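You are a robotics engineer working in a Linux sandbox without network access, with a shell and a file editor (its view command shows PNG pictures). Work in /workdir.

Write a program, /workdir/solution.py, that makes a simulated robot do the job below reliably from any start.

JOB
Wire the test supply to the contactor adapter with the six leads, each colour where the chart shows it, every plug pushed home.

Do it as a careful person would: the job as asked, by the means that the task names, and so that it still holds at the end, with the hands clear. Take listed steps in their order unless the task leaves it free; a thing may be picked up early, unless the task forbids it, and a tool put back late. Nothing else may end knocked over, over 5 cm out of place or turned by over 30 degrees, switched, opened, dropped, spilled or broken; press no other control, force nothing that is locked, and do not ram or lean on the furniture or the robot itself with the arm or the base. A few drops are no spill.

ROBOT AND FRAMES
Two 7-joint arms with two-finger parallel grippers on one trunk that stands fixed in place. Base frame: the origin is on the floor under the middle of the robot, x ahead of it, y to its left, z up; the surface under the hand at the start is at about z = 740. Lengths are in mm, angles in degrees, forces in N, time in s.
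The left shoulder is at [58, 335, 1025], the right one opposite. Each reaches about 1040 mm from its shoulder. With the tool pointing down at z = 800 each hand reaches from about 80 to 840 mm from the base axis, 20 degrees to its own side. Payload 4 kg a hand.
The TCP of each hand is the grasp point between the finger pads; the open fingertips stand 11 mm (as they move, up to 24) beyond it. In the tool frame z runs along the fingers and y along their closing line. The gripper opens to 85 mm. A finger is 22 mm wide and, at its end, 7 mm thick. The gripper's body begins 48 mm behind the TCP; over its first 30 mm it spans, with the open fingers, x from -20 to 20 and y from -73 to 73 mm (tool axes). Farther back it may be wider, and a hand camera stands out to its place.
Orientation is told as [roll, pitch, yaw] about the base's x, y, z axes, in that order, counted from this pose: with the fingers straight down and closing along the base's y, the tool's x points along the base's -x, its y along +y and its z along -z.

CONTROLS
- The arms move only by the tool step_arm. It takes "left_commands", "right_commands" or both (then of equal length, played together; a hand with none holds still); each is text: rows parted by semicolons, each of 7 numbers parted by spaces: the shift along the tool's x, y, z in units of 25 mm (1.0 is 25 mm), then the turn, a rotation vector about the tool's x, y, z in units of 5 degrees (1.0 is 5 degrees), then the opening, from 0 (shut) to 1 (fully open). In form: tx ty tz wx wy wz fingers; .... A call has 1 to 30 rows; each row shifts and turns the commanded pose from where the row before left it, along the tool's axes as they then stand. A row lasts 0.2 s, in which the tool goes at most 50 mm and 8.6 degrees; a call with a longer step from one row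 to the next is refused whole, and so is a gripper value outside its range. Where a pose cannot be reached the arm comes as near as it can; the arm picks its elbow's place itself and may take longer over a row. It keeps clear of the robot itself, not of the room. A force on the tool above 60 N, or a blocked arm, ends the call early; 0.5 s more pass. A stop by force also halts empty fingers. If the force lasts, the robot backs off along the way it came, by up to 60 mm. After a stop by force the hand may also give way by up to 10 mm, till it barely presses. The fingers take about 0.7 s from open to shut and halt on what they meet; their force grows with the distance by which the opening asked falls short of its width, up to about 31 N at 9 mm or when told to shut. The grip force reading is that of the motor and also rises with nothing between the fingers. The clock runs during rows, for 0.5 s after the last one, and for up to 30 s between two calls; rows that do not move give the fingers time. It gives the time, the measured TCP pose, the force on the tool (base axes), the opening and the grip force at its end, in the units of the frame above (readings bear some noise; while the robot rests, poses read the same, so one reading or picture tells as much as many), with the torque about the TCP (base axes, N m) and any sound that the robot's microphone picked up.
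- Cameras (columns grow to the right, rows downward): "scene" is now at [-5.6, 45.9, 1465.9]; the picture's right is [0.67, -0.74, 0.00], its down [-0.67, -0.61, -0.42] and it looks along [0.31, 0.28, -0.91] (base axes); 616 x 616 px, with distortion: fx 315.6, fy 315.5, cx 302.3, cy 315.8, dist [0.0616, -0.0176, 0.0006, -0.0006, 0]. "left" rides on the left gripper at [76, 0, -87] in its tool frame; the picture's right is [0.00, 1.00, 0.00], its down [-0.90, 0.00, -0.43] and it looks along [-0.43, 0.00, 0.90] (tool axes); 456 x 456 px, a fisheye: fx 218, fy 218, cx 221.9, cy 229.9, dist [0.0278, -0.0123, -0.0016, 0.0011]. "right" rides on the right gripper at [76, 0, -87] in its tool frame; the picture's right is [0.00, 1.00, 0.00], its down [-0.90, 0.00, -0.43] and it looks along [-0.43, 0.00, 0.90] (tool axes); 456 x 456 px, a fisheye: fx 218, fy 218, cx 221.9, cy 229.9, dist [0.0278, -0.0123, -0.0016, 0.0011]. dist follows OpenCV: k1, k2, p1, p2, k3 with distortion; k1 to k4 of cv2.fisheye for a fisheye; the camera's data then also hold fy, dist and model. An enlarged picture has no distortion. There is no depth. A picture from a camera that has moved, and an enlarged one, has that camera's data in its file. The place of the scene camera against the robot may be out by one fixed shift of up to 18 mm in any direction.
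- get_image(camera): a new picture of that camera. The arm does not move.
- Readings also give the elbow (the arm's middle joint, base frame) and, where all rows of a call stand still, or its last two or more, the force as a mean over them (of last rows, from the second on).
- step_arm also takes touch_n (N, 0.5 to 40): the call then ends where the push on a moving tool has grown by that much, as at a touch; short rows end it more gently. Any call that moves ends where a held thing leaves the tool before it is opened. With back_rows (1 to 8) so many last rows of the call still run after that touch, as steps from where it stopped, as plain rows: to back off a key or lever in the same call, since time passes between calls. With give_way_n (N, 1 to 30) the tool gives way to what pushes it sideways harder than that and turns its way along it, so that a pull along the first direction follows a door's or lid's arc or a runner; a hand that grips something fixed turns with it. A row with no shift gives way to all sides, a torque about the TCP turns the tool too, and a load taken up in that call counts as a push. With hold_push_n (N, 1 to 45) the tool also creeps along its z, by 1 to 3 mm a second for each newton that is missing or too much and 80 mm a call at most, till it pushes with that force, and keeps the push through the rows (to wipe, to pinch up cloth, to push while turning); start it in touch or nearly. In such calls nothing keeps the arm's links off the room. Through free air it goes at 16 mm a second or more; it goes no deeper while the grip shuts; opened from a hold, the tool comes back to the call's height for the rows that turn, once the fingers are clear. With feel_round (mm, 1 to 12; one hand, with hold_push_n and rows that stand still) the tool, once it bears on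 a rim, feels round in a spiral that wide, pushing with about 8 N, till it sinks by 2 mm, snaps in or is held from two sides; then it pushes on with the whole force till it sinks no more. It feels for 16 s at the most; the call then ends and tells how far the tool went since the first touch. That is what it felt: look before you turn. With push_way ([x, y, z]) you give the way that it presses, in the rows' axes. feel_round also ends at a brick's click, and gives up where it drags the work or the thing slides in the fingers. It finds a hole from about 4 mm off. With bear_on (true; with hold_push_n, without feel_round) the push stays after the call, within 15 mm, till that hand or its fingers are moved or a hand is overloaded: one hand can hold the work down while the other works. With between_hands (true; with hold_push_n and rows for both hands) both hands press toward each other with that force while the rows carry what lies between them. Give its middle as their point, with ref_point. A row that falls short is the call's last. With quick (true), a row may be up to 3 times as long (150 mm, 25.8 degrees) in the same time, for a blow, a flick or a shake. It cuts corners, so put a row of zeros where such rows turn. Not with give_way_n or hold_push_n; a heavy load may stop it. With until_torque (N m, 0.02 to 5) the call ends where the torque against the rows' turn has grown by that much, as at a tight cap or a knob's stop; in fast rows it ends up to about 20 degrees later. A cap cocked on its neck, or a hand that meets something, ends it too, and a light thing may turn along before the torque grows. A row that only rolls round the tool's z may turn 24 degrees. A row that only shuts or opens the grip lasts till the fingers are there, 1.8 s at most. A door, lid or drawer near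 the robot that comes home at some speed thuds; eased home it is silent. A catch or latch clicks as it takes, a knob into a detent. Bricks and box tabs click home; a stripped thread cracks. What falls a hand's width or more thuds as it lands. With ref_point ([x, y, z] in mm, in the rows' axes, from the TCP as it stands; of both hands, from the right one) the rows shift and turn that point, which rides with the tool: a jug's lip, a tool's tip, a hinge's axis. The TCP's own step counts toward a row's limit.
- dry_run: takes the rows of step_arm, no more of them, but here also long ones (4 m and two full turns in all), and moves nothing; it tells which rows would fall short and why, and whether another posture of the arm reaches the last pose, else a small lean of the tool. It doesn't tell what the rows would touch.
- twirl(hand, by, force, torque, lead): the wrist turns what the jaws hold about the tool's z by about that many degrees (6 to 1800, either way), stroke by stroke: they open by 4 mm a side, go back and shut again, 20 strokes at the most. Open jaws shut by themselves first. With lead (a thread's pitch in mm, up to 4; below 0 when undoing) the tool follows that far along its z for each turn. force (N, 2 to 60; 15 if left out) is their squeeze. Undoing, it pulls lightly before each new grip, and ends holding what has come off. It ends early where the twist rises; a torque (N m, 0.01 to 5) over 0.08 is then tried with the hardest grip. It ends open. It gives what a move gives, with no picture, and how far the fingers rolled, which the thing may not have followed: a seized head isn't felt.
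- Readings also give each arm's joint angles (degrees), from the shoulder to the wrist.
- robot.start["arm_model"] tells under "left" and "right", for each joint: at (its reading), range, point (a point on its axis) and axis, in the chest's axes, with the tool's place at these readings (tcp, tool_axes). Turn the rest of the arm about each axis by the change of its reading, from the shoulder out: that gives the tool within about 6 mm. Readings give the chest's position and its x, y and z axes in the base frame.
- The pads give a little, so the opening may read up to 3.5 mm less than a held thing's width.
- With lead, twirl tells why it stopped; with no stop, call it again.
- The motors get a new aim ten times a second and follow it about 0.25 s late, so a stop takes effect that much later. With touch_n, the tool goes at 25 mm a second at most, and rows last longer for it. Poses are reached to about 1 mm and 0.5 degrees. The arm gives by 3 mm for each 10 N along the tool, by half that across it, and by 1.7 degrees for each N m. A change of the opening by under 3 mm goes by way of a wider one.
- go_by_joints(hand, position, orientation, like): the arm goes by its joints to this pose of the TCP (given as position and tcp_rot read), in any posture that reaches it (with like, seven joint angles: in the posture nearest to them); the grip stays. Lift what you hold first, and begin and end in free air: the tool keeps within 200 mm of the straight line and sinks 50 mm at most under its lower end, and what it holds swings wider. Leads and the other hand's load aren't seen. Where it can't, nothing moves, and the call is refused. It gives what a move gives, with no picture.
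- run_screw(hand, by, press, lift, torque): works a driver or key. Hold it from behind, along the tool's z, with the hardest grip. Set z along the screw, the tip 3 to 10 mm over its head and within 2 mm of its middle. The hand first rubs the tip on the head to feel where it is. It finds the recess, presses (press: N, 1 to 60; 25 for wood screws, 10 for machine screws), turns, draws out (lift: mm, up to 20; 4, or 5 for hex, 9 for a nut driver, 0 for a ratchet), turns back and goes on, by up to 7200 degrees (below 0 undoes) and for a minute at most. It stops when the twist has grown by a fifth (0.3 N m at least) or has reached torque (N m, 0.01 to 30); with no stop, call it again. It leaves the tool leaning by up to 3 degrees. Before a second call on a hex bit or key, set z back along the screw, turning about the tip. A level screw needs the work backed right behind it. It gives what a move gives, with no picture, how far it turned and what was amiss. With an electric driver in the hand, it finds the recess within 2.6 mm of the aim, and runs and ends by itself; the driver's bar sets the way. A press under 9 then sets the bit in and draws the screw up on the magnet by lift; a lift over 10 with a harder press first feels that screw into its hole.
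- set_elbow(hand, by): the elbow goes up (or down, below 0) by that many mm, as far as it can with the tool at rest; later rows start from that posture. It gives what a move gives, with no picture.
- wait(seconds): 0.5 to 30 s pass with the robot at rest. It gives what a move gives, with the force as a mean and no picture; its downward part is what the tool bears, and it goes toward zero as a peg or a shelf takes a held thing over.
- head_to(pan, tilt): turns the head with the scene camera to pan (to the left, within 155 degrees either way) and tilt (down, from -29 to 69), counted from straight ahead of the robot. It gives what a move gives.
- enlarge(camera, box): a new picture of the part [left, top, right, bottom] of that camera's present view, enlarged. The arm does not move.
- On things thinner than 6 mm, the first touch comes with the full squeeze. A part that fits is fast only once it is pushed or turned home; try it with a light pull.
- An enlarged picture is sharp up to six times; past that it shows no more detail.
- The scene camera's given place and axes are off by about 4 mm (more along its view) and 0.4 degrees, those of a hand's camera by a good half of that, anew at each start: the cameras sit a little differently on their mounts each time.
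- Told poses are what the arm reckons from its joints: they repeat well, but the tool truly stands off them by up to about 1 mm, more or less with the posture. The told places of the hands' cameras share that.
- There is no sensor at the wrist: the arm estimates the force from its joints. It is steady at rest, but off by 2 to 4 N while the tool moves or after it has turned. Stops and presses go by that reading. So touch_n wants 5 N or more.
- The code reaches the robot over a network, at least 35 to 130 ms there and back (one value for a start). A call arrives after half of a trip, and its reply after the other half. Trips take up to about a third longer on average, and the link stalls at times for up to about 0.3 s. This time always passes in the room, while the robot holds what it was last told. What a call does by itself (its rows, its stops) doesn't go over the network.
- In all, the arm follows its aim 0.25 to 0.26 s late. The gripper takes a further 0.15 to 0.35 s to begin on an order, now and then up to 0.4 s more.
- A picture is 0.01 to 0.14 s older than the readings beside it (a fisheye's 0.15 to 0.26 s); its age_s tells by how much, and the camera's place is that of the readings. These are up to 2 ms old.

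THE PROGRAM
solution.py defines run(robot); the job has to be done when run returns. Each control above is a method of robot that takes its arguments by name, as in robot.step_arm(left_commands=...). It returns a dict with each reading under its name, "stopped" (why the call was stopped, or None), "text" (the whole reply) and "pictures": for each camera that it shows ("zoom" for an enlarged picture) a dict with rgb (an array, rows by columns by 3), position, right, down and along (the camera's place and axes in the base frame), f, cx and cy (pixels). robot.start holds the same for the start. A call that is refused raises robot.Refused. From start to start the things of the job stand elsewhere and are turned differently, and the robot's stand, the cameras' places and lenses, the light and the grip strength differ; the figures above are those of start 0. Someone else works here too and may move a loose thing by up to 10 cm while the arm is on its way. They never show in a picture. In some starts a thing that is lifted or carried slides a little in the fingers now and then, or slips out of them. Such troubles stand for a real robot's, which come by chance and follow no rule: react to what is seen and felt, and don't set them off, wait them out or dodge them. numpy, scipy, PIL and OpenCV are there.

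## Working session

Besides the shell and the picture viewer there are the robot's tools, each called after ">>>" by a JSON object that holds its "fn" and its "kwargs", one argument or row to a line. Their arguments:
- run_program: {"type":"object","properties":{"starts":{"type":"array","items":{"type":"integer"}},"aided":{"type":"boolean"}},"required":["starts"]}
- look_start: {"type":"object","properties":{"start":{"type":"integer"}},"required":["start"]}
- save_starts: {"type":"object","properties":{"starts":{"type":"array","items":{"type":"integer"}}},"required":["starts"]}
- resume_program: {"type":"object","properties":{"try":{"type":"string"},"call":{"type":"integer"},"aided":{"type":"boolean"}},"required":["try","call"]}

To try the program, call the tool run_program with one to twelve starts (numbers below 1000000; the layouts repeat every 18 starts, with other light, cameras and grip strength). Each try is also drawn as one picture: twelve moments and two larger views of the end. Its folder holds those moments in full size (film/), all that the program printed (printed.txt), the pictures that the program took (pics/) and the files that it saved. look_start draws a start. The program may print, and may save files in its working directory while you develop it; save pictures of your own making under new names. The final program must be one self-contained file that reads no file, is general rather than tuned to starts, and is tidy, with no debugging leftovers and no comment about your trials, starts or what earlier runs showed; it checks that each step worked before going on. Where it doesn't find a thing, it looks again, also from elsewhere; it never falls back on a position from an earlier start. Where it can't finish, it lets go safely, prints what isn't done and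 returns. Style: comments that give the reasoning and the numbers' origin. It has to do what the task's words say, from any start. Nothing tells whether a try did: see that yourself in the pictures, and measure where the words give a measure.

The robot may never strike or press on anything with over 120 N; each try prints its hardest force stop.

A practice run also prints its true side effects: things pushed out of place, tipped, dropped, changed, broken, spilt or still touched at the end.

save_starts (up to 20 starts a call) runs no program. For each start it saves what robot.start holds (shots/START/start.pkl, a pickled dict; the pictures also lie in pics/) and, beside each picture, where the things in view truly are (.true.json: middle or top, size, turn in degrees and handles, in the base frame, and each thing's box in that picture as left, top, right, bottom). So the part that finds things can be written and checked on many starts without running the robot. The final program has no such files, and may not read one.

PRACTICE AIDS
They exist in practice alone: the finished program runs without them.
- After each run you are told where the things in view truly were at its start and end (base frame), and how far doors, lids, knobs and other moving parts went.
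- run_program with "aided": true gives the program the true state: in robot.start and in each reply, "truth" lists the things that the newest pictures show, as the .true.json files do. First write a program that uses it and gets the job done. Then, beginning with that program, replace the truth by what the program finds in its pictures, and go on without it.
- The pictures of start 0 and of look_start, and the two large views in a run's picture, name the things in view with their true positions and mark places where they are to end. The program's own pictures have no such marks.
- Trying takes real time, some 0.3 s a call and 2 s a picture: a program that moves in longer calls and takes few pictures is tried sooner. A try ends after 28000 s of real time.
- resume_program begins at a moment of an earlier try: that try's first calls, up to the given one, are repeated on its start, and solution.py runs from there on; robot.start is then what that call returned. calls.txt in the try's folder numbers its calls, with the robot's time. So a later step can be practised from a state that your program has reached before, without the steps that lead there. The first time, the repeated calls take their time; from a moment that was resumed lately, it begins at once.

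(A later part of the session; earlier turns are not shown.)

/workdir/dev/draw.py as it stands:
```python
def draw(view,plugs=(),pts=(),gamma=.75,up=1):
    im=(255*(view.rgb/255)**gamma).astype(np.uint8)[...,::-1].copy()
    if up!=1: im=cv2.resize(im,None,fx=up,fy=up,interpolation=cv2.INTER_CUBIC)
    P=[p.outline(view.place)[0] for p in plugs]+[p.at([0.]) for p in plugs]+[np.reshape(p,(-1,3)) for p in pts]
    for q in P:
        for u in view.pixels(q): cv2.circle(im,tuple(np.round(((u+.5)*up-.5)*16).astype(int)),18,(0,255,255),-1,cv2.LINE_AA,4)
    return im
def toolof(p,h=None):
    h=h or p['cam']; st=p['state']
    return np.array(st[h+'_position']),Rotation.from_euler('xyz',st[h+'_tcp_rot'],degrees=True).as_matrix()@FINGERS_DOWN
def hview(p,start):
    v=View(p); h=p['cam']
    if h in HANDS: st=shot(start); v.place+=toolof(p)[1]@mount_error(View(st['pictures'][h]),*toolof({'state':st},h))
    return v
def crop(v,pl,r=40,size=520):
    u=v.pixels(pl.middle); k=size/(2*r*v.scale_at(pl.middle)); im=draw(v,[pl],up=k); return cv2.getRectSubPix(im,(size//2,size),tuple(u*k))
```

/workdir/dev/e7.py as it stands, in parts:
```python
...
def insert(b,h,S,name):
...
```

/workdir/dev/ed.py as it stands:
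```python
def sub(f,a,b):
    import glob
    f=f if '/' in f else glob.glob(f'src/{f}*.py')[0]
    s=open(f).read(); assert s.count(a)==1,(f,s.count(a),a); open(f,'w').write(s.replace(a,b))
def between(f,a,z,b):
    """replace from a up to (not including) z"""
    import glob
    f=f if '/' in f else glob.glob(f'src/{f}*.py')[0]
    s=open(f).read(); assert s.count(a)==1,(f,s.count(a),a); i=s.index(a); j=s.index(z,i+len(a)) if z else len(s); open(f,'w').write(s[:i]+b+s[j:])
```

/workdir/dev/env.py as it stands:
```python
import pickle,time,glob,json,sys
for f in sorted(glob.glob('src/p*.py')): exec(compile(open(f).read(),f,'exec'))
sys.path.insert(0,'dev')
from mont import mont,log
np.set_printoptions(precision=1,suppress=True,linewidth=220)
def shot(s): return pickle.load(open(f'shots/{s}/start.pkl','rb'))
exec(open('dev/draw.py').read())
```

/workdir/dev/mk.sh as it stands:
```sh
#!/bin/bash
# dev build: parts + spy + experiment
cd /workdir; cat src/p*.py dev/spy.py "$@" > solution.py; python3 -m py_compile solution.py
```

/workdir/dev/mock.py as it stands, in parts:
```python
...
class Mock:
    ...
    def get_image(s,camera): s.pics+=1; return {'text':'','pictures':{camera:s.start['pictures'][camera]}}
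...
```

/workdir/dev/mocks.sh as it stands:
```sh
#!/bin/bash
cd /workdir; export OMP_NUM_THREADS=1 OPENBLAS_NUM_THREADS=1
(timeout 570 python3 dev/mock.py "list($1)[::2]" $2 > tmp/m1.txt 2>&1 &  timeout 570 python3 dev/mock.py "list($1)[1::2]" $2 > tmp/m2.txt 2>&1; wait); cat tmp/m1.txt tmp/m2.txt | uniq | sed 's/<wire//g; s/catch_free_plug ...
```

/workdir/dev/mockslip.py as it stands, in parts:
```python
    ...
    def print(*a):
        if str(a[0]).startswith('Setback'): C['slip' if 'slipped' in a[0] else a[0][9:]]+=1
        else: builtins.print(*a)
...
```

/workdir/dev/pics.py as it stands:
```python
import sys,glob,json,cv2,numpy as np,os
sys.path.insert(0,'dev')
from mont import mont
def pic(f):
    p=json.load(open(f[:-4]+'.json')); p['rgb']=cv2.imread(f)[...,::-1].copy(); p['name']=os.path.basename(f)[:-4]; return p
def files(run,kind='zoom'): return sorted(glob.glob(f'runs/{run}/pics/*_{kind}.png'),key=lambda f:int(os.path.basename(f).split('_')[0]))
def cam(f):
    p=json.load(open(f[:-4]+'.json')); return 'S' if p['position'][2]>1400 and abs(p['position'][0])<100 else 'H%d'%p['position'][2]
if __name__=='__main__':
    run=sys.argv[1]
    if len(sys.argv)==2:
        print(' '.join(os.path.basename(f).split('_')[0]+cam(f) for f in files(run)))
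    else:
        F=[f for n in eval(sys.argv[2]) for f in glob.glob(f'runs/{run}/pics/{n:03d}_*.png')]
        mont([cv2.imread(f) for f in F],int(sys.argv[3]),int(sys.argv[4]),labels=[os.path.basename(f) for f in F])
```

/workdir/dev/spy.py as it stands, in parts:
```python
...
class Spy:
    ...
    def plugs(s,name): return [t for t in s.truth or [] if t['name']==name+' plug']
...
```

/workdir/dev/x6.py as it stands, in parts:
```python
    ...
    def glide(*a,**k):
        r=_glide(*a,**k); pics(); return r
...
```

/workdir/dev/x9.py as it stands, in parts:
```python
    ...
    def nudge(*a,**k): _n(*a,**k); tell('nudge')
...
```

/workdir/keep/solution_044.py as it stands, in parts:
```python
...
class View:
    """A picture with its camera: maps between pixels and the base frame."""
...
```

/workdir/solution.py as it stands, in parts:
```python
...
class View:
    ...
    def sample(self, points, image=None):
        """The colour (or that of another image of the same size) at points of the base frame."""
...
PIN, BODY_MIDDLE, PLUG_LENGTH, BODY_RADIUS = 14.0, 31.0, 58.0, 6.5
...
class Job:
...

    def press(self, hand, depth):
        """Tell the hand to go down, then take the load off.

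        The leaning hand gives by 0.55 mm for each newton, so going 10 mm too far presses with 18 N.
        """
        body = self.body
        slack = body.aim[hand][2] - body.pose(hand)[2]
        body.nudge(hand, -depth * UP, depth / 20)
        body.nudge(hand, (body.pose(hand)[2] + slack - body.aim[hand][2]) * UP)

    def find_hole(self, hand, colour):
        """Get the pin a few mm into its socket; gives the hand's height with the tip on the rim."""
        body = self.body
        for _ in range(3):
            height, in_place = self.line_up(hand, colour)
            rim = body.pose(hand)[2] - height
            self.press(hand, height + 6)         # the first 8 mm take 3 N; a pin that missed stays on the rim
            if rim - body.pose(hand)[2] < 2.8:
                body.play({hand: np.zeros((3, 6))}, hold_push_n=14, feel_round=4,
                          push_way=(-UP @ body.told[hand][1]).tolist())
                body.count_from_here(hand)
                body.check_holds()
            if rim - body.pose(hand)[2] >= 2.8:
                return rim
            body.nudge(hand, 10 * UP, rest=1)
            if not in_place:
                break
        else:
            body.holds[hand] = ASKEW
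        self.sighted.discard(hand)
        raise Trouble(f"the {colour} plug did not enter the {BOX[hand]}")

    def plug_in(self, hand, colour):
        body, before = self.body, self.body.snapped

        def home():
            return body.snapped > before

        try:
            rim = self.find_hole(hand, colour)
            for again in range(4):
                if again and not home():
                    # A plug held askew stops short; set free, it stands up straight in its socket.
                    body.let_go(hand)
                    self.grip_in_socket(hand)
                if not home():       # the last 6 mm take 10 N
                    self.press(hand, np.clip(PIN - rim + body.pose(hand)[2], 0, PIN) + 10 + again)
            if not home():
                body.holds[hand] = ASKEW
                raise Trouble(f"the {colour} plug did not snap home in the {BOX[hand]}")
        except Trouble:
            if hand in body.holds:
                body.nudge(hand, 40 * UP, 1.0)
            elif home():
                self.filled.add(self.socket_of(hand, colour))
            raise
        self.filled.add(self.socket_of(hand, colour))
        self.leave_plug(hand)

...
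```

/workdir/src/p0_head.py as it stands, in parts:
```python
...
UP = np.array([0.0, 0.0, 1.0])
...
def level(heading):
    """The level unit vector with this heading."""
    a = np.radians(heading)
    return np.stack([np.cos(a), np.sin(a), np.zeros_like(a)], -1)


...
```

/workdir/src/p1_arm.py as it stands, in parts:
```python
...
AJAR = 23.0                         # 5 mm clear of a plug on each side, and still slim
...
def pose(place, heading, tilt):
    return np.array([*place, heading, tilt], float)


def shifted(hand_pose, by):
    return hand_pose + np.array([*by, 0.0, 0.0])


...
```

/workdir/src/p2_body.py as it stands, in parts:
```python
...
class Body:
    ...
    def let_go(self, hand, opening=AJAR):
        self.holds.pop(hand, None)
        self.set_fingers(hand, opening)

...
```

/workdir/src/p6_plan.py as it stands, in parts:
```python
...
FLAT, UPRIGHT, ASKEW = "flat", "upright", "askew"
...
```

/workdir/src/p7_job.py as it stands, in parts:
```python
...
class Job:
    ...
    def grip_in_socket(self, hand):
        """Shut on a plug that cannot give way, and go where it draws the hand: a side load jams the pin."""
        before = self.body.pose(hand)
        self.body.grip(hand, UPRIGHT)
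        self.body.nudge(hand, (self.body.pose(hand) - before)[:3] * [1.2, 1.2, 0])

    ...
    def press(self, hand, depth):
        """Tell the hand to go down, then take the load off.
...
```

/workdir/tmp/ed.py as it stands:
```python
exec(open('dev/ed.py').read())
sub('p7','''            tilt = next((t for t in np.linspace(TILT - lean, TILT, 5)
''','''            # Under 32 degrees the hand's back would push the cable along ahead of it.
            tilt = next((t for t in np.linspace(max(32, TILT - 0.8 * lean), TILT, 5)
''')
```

```bash
cd /workdir && cat > dev/g4.py <<'E'
exec(open('dev/env.py').read())
from pics import pic
old={}; exec(open('keep/solution_044.py').read(),old)
r='047_start729553'; rng=np.random.default_rng(0); bad={'old':0,'new':0}; N=0
for n,reach in ((110,140),(112,75),(119,140),(122,75),(129,140),(131,75)):
    p=pic(f'runs/{r}/pics/{n:03d}_zoom.png')
    for k in range(8):
        v=View(p,np.array([.992,1,1.008])); v.place+=rng.normal(0,1.5,3); near=np.array([468,161,746.5])+rng.normal(0,2,3); N+=1
        for name,f in (('old',old['find_lying_plugs']),('new',find_lying_plugs)):
            Q=f(v,'grey',near,reach); bad[name]+=len(Q)<2 or any(q.axis[0]>-.9 for q in Q)
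print(N,bad)
E
python3 dev/g4.py; cat runs/046*/printed.txt | cut -c1-220 | head -70
```

```text
48 {'old': 6, 'new': 0}
#4 start [687.5, -86.5, 833.3] [-0.1, -39.6, -40.8] [-1.4, 2.7, 2.3] [0.05, -0.01, 0.15] [([696.0, -94.0, 810.0], 3)]
#6 nudge [688.3, -87.3, 828.2] [0.0, -40.3, -40.9] [-3.5, 4.0, 15.4] [0.05, 0.1, 0.19] [([697.0, -94.0, 805.0], 5)]
#8 nudge [688.1, -87.1, 828.4] [-0.1, -39.8, -40.8] [2.1, 0.9, 0.4] [-0.17, 0.01, 0.09] [([697.0, -94.0, 805.0], 5)]
#10 open [687.0, -86.2, 828.5] [0.4, -39.5, -41.1] [1.5, 3.5, 0.5] [-0.11, 0.34, -0.12] [([696.0, -93.0, 805.0], 1)]
#14 nudge [687.0, -86.1, 828.4] [0.4, -39.5, -41.1] [1.0, 3.5, 0.9] [0.01, 0.21, -0.15] [([696.0, -93.0, 805.0], 1)]
#16 nudge [689.1, -87.6, 826.3] [-0.1, -40.5, -40.7] [-4.3, 3.7, 17.3] [0.21, 0.1, 0.24] [([697.0, -94.0, 804.0], 6)]
#18 nudge [688.3, -87.2, 826.5] [-0.1, -39.7, -40.7] [3.4, 1.2, 2.1] [-0.05, 0.31, -0.08] [([696.0, -94.0, 804.0], 4)]
#20 open [687.2, -86.2, 826.8] [-0.1, -39.8, -40.7] [-0.3, 2.3, 1.1] [0.05, 0.0, 0.01] [([696.0, -93.0, 804.0], 1)]
#24 nudge [687.3, -86.1, 826.6] [0.0, -39.7, -40.7] [-0.1, 2.6, 1.0] [0.17, -0.05, -0.07] [([696.0, -93.0, 804.0], 1)]
#26 nudge [688.2, -87.2, 821.9] [0.0, -40.6, -40.8] [-5.0, 5.7, 18.2] [0.27, 0.15, -0.02] [([696.0, -94.0, 800.0], 4)]
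#28 nudge [688.1, -87.1, 822.0] [-0.1, -40.0, -40.8] [3.0, 0.2, 0.8] [0.16, -0.09, -0.02] [([696.0, -94.0, 800.0], 3)]
#28 1
```

```bash
cd /workdir && python3 dev/e18.py '04[1-5]' | tail -13; cat > dev/x10.py <<'E'
def setup(robot):
    globals()['mount_error']=lambda *a:np.zeros(3)
    job=Job(robot); body=job.body
    body.holds={'left':UPRIGHT}; body.opening={'left':0,'right':AJAR}
    return job,body
def MAIN(robot):
    job,body=setup(robot); h='left'; start=body.aim[h].copy(); fw=level(start[3]); R=np.array([fw,np.cross(UP,fw),UP])
    def tell(t):
        r=body.reading; v=robot.get_image(camera=h)
        print(t,(R@(body.pose(h)-start)[:3]).round(1),'F',(R@r[h+'_force']).round(1),[(p['centre'],p.get('tilt')) for p in robot.plugs('grey') if p['centre'][0]>660],body.snapped)
    tell('start')
    for b in (2.5,0,2.5,0,1.5,4,0,2.5):
        body.nudge(h,-17*UP-b*fw,17/20); tell(f'press b={b}')
        body.glide({h:shifted(start,8*UP)},1.0); body.glide({h:start},0.4)
        body.let_go(h); job.grip_in_socket(h); tell('   back')
E
dev/mk.sh dev/full.py dev/x10.py
```

```text
041_start1/trac #135 l grey (-40, -44) 3 0 [  0.1   0.5  -8.2   1.6   0.7 -13.7  -3.5  -0.5  19.1   2.4  -0. ]
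041_start4/trac #325 l red (-35, -61) 3 1 [ -0.   -0.2  -6.1  -1.5   0.5 -15.1  -5.9  -3.9  15.8  -8.7  -0.4]
042_start560085 #130 l grey (-40, -40) 3 0 [  0.2  -0.1  -7.6  -0.3   0.2 -13.3  -9.8  -1.3  16.7   4.   -0.4]
042_start560085 #335 l green (-40, -60) 3 0 [  0.9   0.4  -7.4   0.3   0.7 -13.9  -6.4  -2.8  18.3   1.8  -0.4]
042_start745598 #267 l red (-40, -61) 3 0 [  1.4  -0.6  -9.6   0.6  -0.2 -14.9  -5.1  -3.1  17.5   1.3  -0.1]
042_start745598 #337 l green (-46, -58) 3 1 [  0.9   0.1  -5.9   0.9   0.9 -14.4  -7.6  -4.6  16.8   2.5  -0.2]
042_start883612 #135 l grey (-40, -41) 3 0 [  0.2   0.1  -7.6   0.2   0.1 -13.7  -8.4  -1.5  17.    3.2  -0.2]
042_start885839 #319 l green (-40, -64) 3 0 [  0.4   0.2  -8.8   0.6   0.6 -14.5  -8.6  -4.4  18.3   6.1  -0.4]
042_start885839 #521 r black (-40, -55) 5 1 [  2.2   0.4  -3.9   4.2   2.  -21.3   2.    4.7  13.7   4.2   2. ]
045_start629268 #138 l grey (-40, -40) 3 0 [  0.2   0.7  -8.5   1.6   0.7 -13.1  -3.2  -2.1  16.6   1.2   0.3]
045_start834030 #50 r black (-48, -19) 3 0 [  1.1   0.1  -8.1   0.4   0.4 -14.   -1.3  -8.5  17.8   2.9   0.4]
Counter({(2, False): 201, (1, True): 21, (3, False): 8, (3, True): 2, (5, True): 1})
[  0.3   0.   -8.3  -0.1   0.1 -18.   -3.6  -2.6  16.2   0.7  -0. ] [0.6 0.5 0.7 0.6 0.4 0.6 2.  2.8 3.2 2.5 0.3]
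```

>>> {"fn": "resume_program", "kwargs": {
  "try": "044_start629268",
  "call": 134,
  "aided": true
}}

```text
start 629268: the program ran to its end; ended at 322 s after 38 calls; force stops 0; side effects: none; picture: runs/048_start629268/film.png
truly, at the start (base frame, mm): red lead middle [760.0, 247.0, 743.0]; red plug middle [832.0, 164.0, 746.0], turned -151.0 degrees; red plug middle [793.0, 143.0, 746.0], turned -151.0 degrees; grey lead middle [582.0, 184.0, 743.0]; grey plug middle [680.0, 136.0, 746.0], turned -128.0 degrees; grey plug middle [653.0, 101.0, 746.0], turned -128.0 degrees; green lead middle [544.0, 92.0, 743.0]; green plug middle [633.0, 27.0, 746.0], turned -138.0 degrees; green plug middle [600.0, -3.0, 746.0], turned -138.0 degrees; brown lead middle [466.0, 52.0, 743.0]; brown plug middle [537.0, -31.0, 746.0], turned -151.0 degrees; brown plug middle [499.0, -53.0, 746.0], turned -151.0 degrees; blue lead middle [401.0, -57.0, 743.0]; blue plug middle [486.0, -126.0, 746.0], turned -140.0 degrees; blue plug middle [452.0, -154.0, 746.0], turned -140.0 degrees; black lead middle [304.0, -162.0, 743.0]
truly, at the end (base frame, mm): red lead middle [760.0, 247.0, 743.0]; red plug middle [832.0, 164.0, 746.0], turned -151.0 degrees; red plug middle [793.0, 143.0, 746.0], turned -151.0 degrees; grey lead middle [703.0, -185.0, 874.0]; grey plug middle [708.0, -106.0, 809.0], turned -134.0 degrees; grey plug middle [617.0, -170.0, 800.0], turned 176.0 degrees; green lead middle [544.0, 92.0, 743.0]; green plug middle [633.0, 27.0, 746.0], turned -138.0 degrees; green plug middle [600.0, -3.0, 746.0], turned -138.0 degrees; brown lead middle [466.0, 52.0, 743.0]; brown plug middle [537.0, -31.0, 746.0], turned -151.0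 degrees; brown plug middle [499.0, -53.0, 746.0], turned -151.0 degrees; blue lead middle [401.0, -57.0, 743.0]; blue plug middle [486.0, -126.0, 746.0], turned -140.0 degrees; blue plug middle [452.0, -154.0, 746.0], turned -140.0 degrees; black lead middle [687.0, -164.0, 865.0]
#4 start [0. 0. 0.] F [-2.8  1.1  2.3] [([696.0, -94.0, 810.0], 3)] 0
#6 press b=2.5 [-0.7 -0.1 -5.7] F [-1.4  0.8 12.4] [([696.0, -93.0, 804.0], 2)] 0
#12    back [0.8 0.3 2.3] F [-0.1  1.9  3.8] [([700.0, -97.0, 811.0], 13)] 0
#14 press b=0 [ 5.7 -0.  -1.3] F [ 0.2  1.4 16.6] [([703.0, -99.0, 808.0], 21)] 0
#20    back [-0.   0.1  0.7] F [0.7 2.2 1.9] [([699.0, -96.0, 811.0], 11)] 0
#22 press b=2.5 [ 2.6 -0.  -2.4] F [-0.9  2.5 13.5] [([701.0, -97.0, 808.0], 15)] 0
#28    back [0.3 0.  0.6] F [-0.4  1.2  1.1] [([700.0, -97.0, 811.0], 12)] 0
#30 press b=0 [ 4.8  0.1 -3.1] F [-2.2  1.2 15.6] [([702.0, -99.0, 808.0], 19)] 0
#36    back [1.2 0.4 0.4] F [-1.7  2.6  3.2] [([704.0, -100.0, 809.0], 25)] 0
#38 Traceback (most recent call last):
  File "solution.py", line 2127, in run
    try: MAIN(spy)
         ~~~~^^^^^
  File "solution.py", line 2144, in MAIN
    body.nudge(h,-17*UP-b*fw,17/20); tell(f'press b={b}')
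    ~~~~~~~~~~^^^^^^^^^^^^^^^^^^^^^
  File "solution.py", line 459, in nudge
    return self.glide({hand: shifted(self.aim[hand], by)}, seconds, **options)
           ~~~~~~~~~~^^^^^^^^^^^^^^^^^^^^^^^^^^^^^^^^^^^^^^^^^^^^^^^^^^^^^^^^^
  File "solution.py", line 449, in glide
    self.check_holds()
    ~~~~~~~~~~~~~~~~^^
  File "solution.py", line 380, in check_holds
    raise Trouble(f"the plug slipped out of the {lost[0]} hand")
<run_path>.Trouble: the plug slipped out of the left hand
```

```bash
cd /workdir && cp keep/solution_044.py solution.py
```

```text
(no output)
```

```bash
cd /workdir && python3 - <<'E'
s=open('dev/x10.py').read()
i=s.index('    for b in')
s=s[:i]+'''    def press(d,b):
        slack=body.aim[h][2]-body.pose(h)[2]
        body.nudge(h,-d*UP-b*fw,d/20); tell(f'press {d} b={b}')
        body.nudge(h,(body.pose(h)[2]+slack-body.aim[h][2])*UP+b*fw); tell('   unloaded')
    press(17,0); body.let_go(h); job.grip_in_socket(h); press(19,2.5)
    for k in range(3):
        if not body.snapped: break
        home=body.aim[h].copy(); body.nudge(h,17*UP,1.0); tell('pulled'); z=body.pose(h)[2]-home[2]
        press(z+4,-2.5); body.let_go(h); job.grip_in_socket(h); z=body.pose(h)[2]-home[2]
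        if k%2==0: press(z+11,0)
        if not body.snapped:
            if k%2==0: body.let_go(h); job.grip_in_socket(h); z=body.pose(h)[2]-home[2]
            press(z+13,2.5)
'''
open('dev/x10.py','w').write(s)
E
dev/mk.sh dev/full.py dev/x10.py
```

```text
(no output)
```

>>> {"fn": "resume_program", "kwargs": {
  "try": "044_start629268",
  "call": 134,
  "aided": true
}}

```text
start 629268: the program ran to its end; ended at 331 s after 61 calls; force stops 0; side effects: grey test lead a is still touched; picture: runs/049_start629268/film.png
truly, at the start (base frame, mm): red lead middle [760.0, 247.0, 743.0]; red plug middle [832.0, 164.0, 746.0], turned -151.0 degrees; red plug middle [793.0, 143.0, 746.0], turned -151.0 degrees; grey lead middle [582.0, 184.0, 743.0]; grey plug middle [680.0, 136.0, 746.0], turned -128.0 degrees; grey plug middle [653.0, 101.0, 746.0], turned -128.0 degrees; green lead middle [544.0, 92.0, 743.0]; green plug middle [633.0, 27.0, 746.0], turned -138.0 degrees; green plug middle [600.0, -3.0, 746.0], turned -138.0 degrees; brown lead middle [466.0, 52.0, 743.0]; brown plug middle [537.0, -31.0, 746.0], turned -151.0 degrees; brown plug middle [499.0, -53.0, 746.0], turned -151.0 degrees; blue lead middle [401.0, -57.0, 743.0]; blue plug middle [486.0, -126.0, 746.0], turned -140.0 degrees; blue plug middle [452.0, -154.0, 746.0], turned -140.0 degrees; black lead middle [304.0, -162.0, 743.0]
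truly, at the end (base frame, mm): red lead middle [760.0, 247.0, 743.0]; red plug middle [832.0, 164.0, 746.0], turned -151.0 degrees; red plug middle [793.0, 143.0, 746.0], turned -151.0 degrees; grey lead middle [704.0, -162.0, 866.0]; grey plug middle [696.0, -93.0, 800.0], turned -86.0 degrees; grey plug middle [617.0, -170.0, 800.0], turned 176.0 degrees; green lead middle [544.0, 92.0, 743.0]; green plug middle [633.0, 27.0, 746.0], turned -138.0 degrees; green plug middle [600.0, -3.0, 746.0], turned -138.0 degrees; brown lead middle [466.0, 52.0, 743.0]; brown plug middle [537.0, -31.0, 746.0], turned -151.0 degrees; brown plug middle [499.0, -53.0, 746.0], turned -151.0 degrees; blue lead middle [401.0, -57.0, 743.0]; blue plug middle [486.0, -126.0, 746.0], turned -140.0 degrees; blue plug middle [452.0, -154.0, 746.0], turned -140.0 degrees; black lead middle [685.0, -165.0, 863.0]
#4 start [0. 0. 0.] F [-2.8  1.1  2.3] [([696.0, -94.0, 810.0], 3)] 0
#6 press 17 b=0 [ 1.  -0.1 -5. ] F [-5.8  0.6 15.1] [([697.0, -94.0, 805.0], 5)] 0
#8    unloaded [ 0.6 -0.  -5. ] F [0.1 1.9 0.1] [([697.0, -94.0, 805.0], 4)] 0
#13 press 19 b=2.5 [ -0.3  -0.  -10.4] F [-3.   0.3 14.1] [([695.0, -93.0, 800.0], 1)] 1
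#15    unloaded [  0.    0.  -10.4] F [-1.3  2.2  0.9] [([696.0, -93.0, 800.0], 2)] 1
#17 pulled [ 1.1 -0.1  6.8] F [-2.5  2.   2.4] [([696.0, -93.0, 817.0], 0)] 0
#19 press 21.017503752912603 b=-2.5 [ 3.7  0.2 -5. ] F [-6.7  1.1 11.4] [([698.0, -95.0, 806.0], 7)] 0
#21    unloaded [ 2.6  0.  -4.6] F [ 1.7  2.4 -0.4] [([697.0, -94.0, 806.0], 6)] 0
#26 press 16.133111787188568 b=0 [ 1.7  0.2 -9.7] F [-5.2  1.7 12.2] [([696.0, -94.0, 802.0], 4)] 0
#28    unloaded [ 1.6  0.3 -9.8] F [0.3 1.8 0.3] [([696.0, -94.0, 802.0], 4)] 0
#33 press 13.517520182731346 b=2.5 [ -0.4   0.1 -11.5] F [-4.5 -0.  14.5] [([695.0, -93.0, 800.0], 1)] 1
#35    unloaded [ -0.1   0.2 -11.5] F [-1.4  2.2  2.8] [([695.0, -93.0, 800.0], 1)] 1
#37 pulled [ 0.8 -0.3  5.2] F [-2.1  2.9  1.3] [([696.0, -93.0, 817.0], 0)] 0
#39 press 20.6034794098191 b=-2.5 [ 3.2  0.2 -5.8] F [-6.6 -0.3 10.7] [([698.0, -95.0, 806.0], 7)] 0
#41    unloaded [ 2.4  0.  -5.5] F [ 1.5  0.7 -0.2] [([697.0, -94.0, 806.0], 5)] 0
#46 press 19.019071014276278 b=2.5 [  0.2  -0.2 -12.2] F [-5.7  0.9 14.8] [([696.0, -93.0, 800.0], 1)] 1
#48    unloaded [  0.5  -0.2 -12.1] F [-1.1  2.   2.9] [([696.0, -93.0, 800.0], 2)] 1
#50 pulled [0.9 0.5 4.8] F [-1.8  4.2  0. ] [([696.0, -93.0, 817.0], 1)] 0
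#52 press 20.94627134566622 b=-2.5 [ 2.9  0.  -6.5] F [-5.7  1.  13.6] [([697.0, -94.0, 806.0], 6)] 0
#54    unloaded [ 2.6  0.  -6.5] F [1.7 0.9 1.5] [([697.0, -94.0, 806.0], 5)] 0
#59 press 16.899611564523184 b=0 [  1.4  -0.1 -12.4] F [-7.   1.5 14.2] [([696.0, -93.0, 800.0], 3)] 1
#61    unloaded [  1.4  -0.2 -12.4] F [1.5 2.4 2.4] [([696.0, -93.0, 800.0], 3)] 1
```

```bash
cd /workdir && cp keep/solution_044.py solution.py
```

```text
(no output)
```

```bash
cd /workdir && python3 - <<'E'
import sys; sys.path.insert(0,'dev')
from ed import *
between('p7','    def press(self, hand, depth):','    def find_hole','''    def press(self, hand, depth, back=0.0):
        """Tell the hand to go down, and `back` mm backward meanwhile, then take the load off.

        The leaning hand gives by 0.55 mm for each newton, so going 10 mm too far presses with 18 N.
        Going backward eases the push, so the hand then goes deeper by as much.
        """
        body = self.body
        slack, backward = body.aim[hand][2] - body.pose(hand)[2], -back * level(body.aim[hand][3])
        body.nudge(hand, backward - (depth + back) * UP, (depth + back) / 20)
        body.nudge(hand, (body.pose(hand)[2] + slack - body.aim[hand][2]) * UP - backward)

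''')
sub('p7','''                if not home():       # the last 6 mm take 10 N
                    self.press(hand, np.clip(PIN - rim + body.pose(hand)[2], 0, PIN) + 10 + again)
''','''                if not home():
                    # The last 6 mm take 10 N.  Under that load the leaning hand also yields forward by up
                    # to 2.5 mm, which can cant the pin till it binds; every other press makes up for that.
                    self.press(hand, np.clip(PIN - rim + body.pose(hand)[2], 0, PIN) + 10 + again, 2.5 * (again % 2))
''')
E
cat src/p*.py > solution.py && python3 -m py_compile solution.py && diff keep/solution_044.py solution.py; awk 'length>120' solution.py | wc -l; cat dev/mq.sh; timeout 500 dev/mq.sh "range(0,18,3)" 1 2>&1 | tail -12 | cut -c1-200
python3 -c "
import random
out=random.sample(range(10000,999999),12); print(out,[o%18 for o in out])"; cat src/p*.py > solution.py; md5sum solution.py
```

```text
1167,1168c1167,1171
<         plug, merit = fit_plug(view, matches, 2 * np.eye(3)[:2], 0.06 * np.cross([UP], matches[0][1].axis))
<         merit = max(merit, matches[0][0] - 0.1)      # in a soft picture a grey plug has hardly a sharp edge
---
>         changes = 2 * np.eye(3)[:2], 0.06 * np.cross([UP], matches[0][1].axis)
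>         plug, merit = fit_plug(view, matches, *changes)
>         if merit < matches[0][0] - 0.1:
>             # In a soft picture a grey plug has hardly a sharp edge, and only its colour tells its ends apart.
>             plug, merit = fit_plug(view, matches[:1], *changes)[0], matches[0][0] - 0.1
1852,1853c1855,1856
<     def press(self, hand, depth):
<         """Tell the hand to go down, then take the load off.
---
>     def press(self, hand, depth, back=0.0):
>         """Tell the hand to go down, and `back` mm backward meanwhile, then take the load off.
1855a1859
>         Going backward eases the push, so the hand then goes deeper by as much.
1858,1860c1862,1864
<         slack = body.aim[hand][2] - body.pose(hand)[2]
<         body.nudge(hand, -depth * UP, depth / 20)
<         body.nudge(hand, (body.pose(hand)[2] + slack - body.aim[hand][2]) * UP)
---
>         slack, backward = body.aim[hand][2] - body.pose(hand)[2], -back * level(body.aim[hand][3])
>         body.nudge(hand, backward - (depth + back) * UP, (depth + back) / 20)
>         body.nudge(hand, (body.pose(hand)[2] + slack - body.aim[hand][2]) * UP - backward)
1897,1898c1901,1904
<                 if not home():       # the last 6 mm take 10 N
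<                     self.press(hand, np.clip(PIN - rim + body.pose(hand)[2], 0, PIN) + 10 + again)
---
>                 if not home():
>                     # The last 6 mm take 10 N.  Under that load the leaning hand also yields forward by up
>                     # to 2.5 mm, which can cant the pin till it binds; every other press makes up for that.
>                     self.press(hand, np.clip(PIN - rim + body.pose(hand)[2], 0, PIN) + 10 + again, 2.5 * (again % 2))
0
#!/bin/bash
cd /workdir; dev/mocks.sh "$1" $2 | sed 's/ [0-9]*s cpu, sim.*//; s/room: (3.[0-9], take_freest[^)]*)//; s/-span: (-3[12][^)]*)//; s/<leave_plug<plug_in<connect<next_step//g' | grep -v "^ *{[, ]*}$" | tr '\n' '~' | sed 's/~\([0-9]\)/ \1/g; s/~/\n/g'
0 6 12 3 9 15
[229649, 220553, 665120, 715398, 129683, 346889, 262063, 311197, 922780, 345216, 207718, 144385] [5, 17, 2, 6, 11, 11, 1, 13, 10, 12, 16, 7]
9a8c969d1dfbdaffa384ab4f30b63608  solution.py
```

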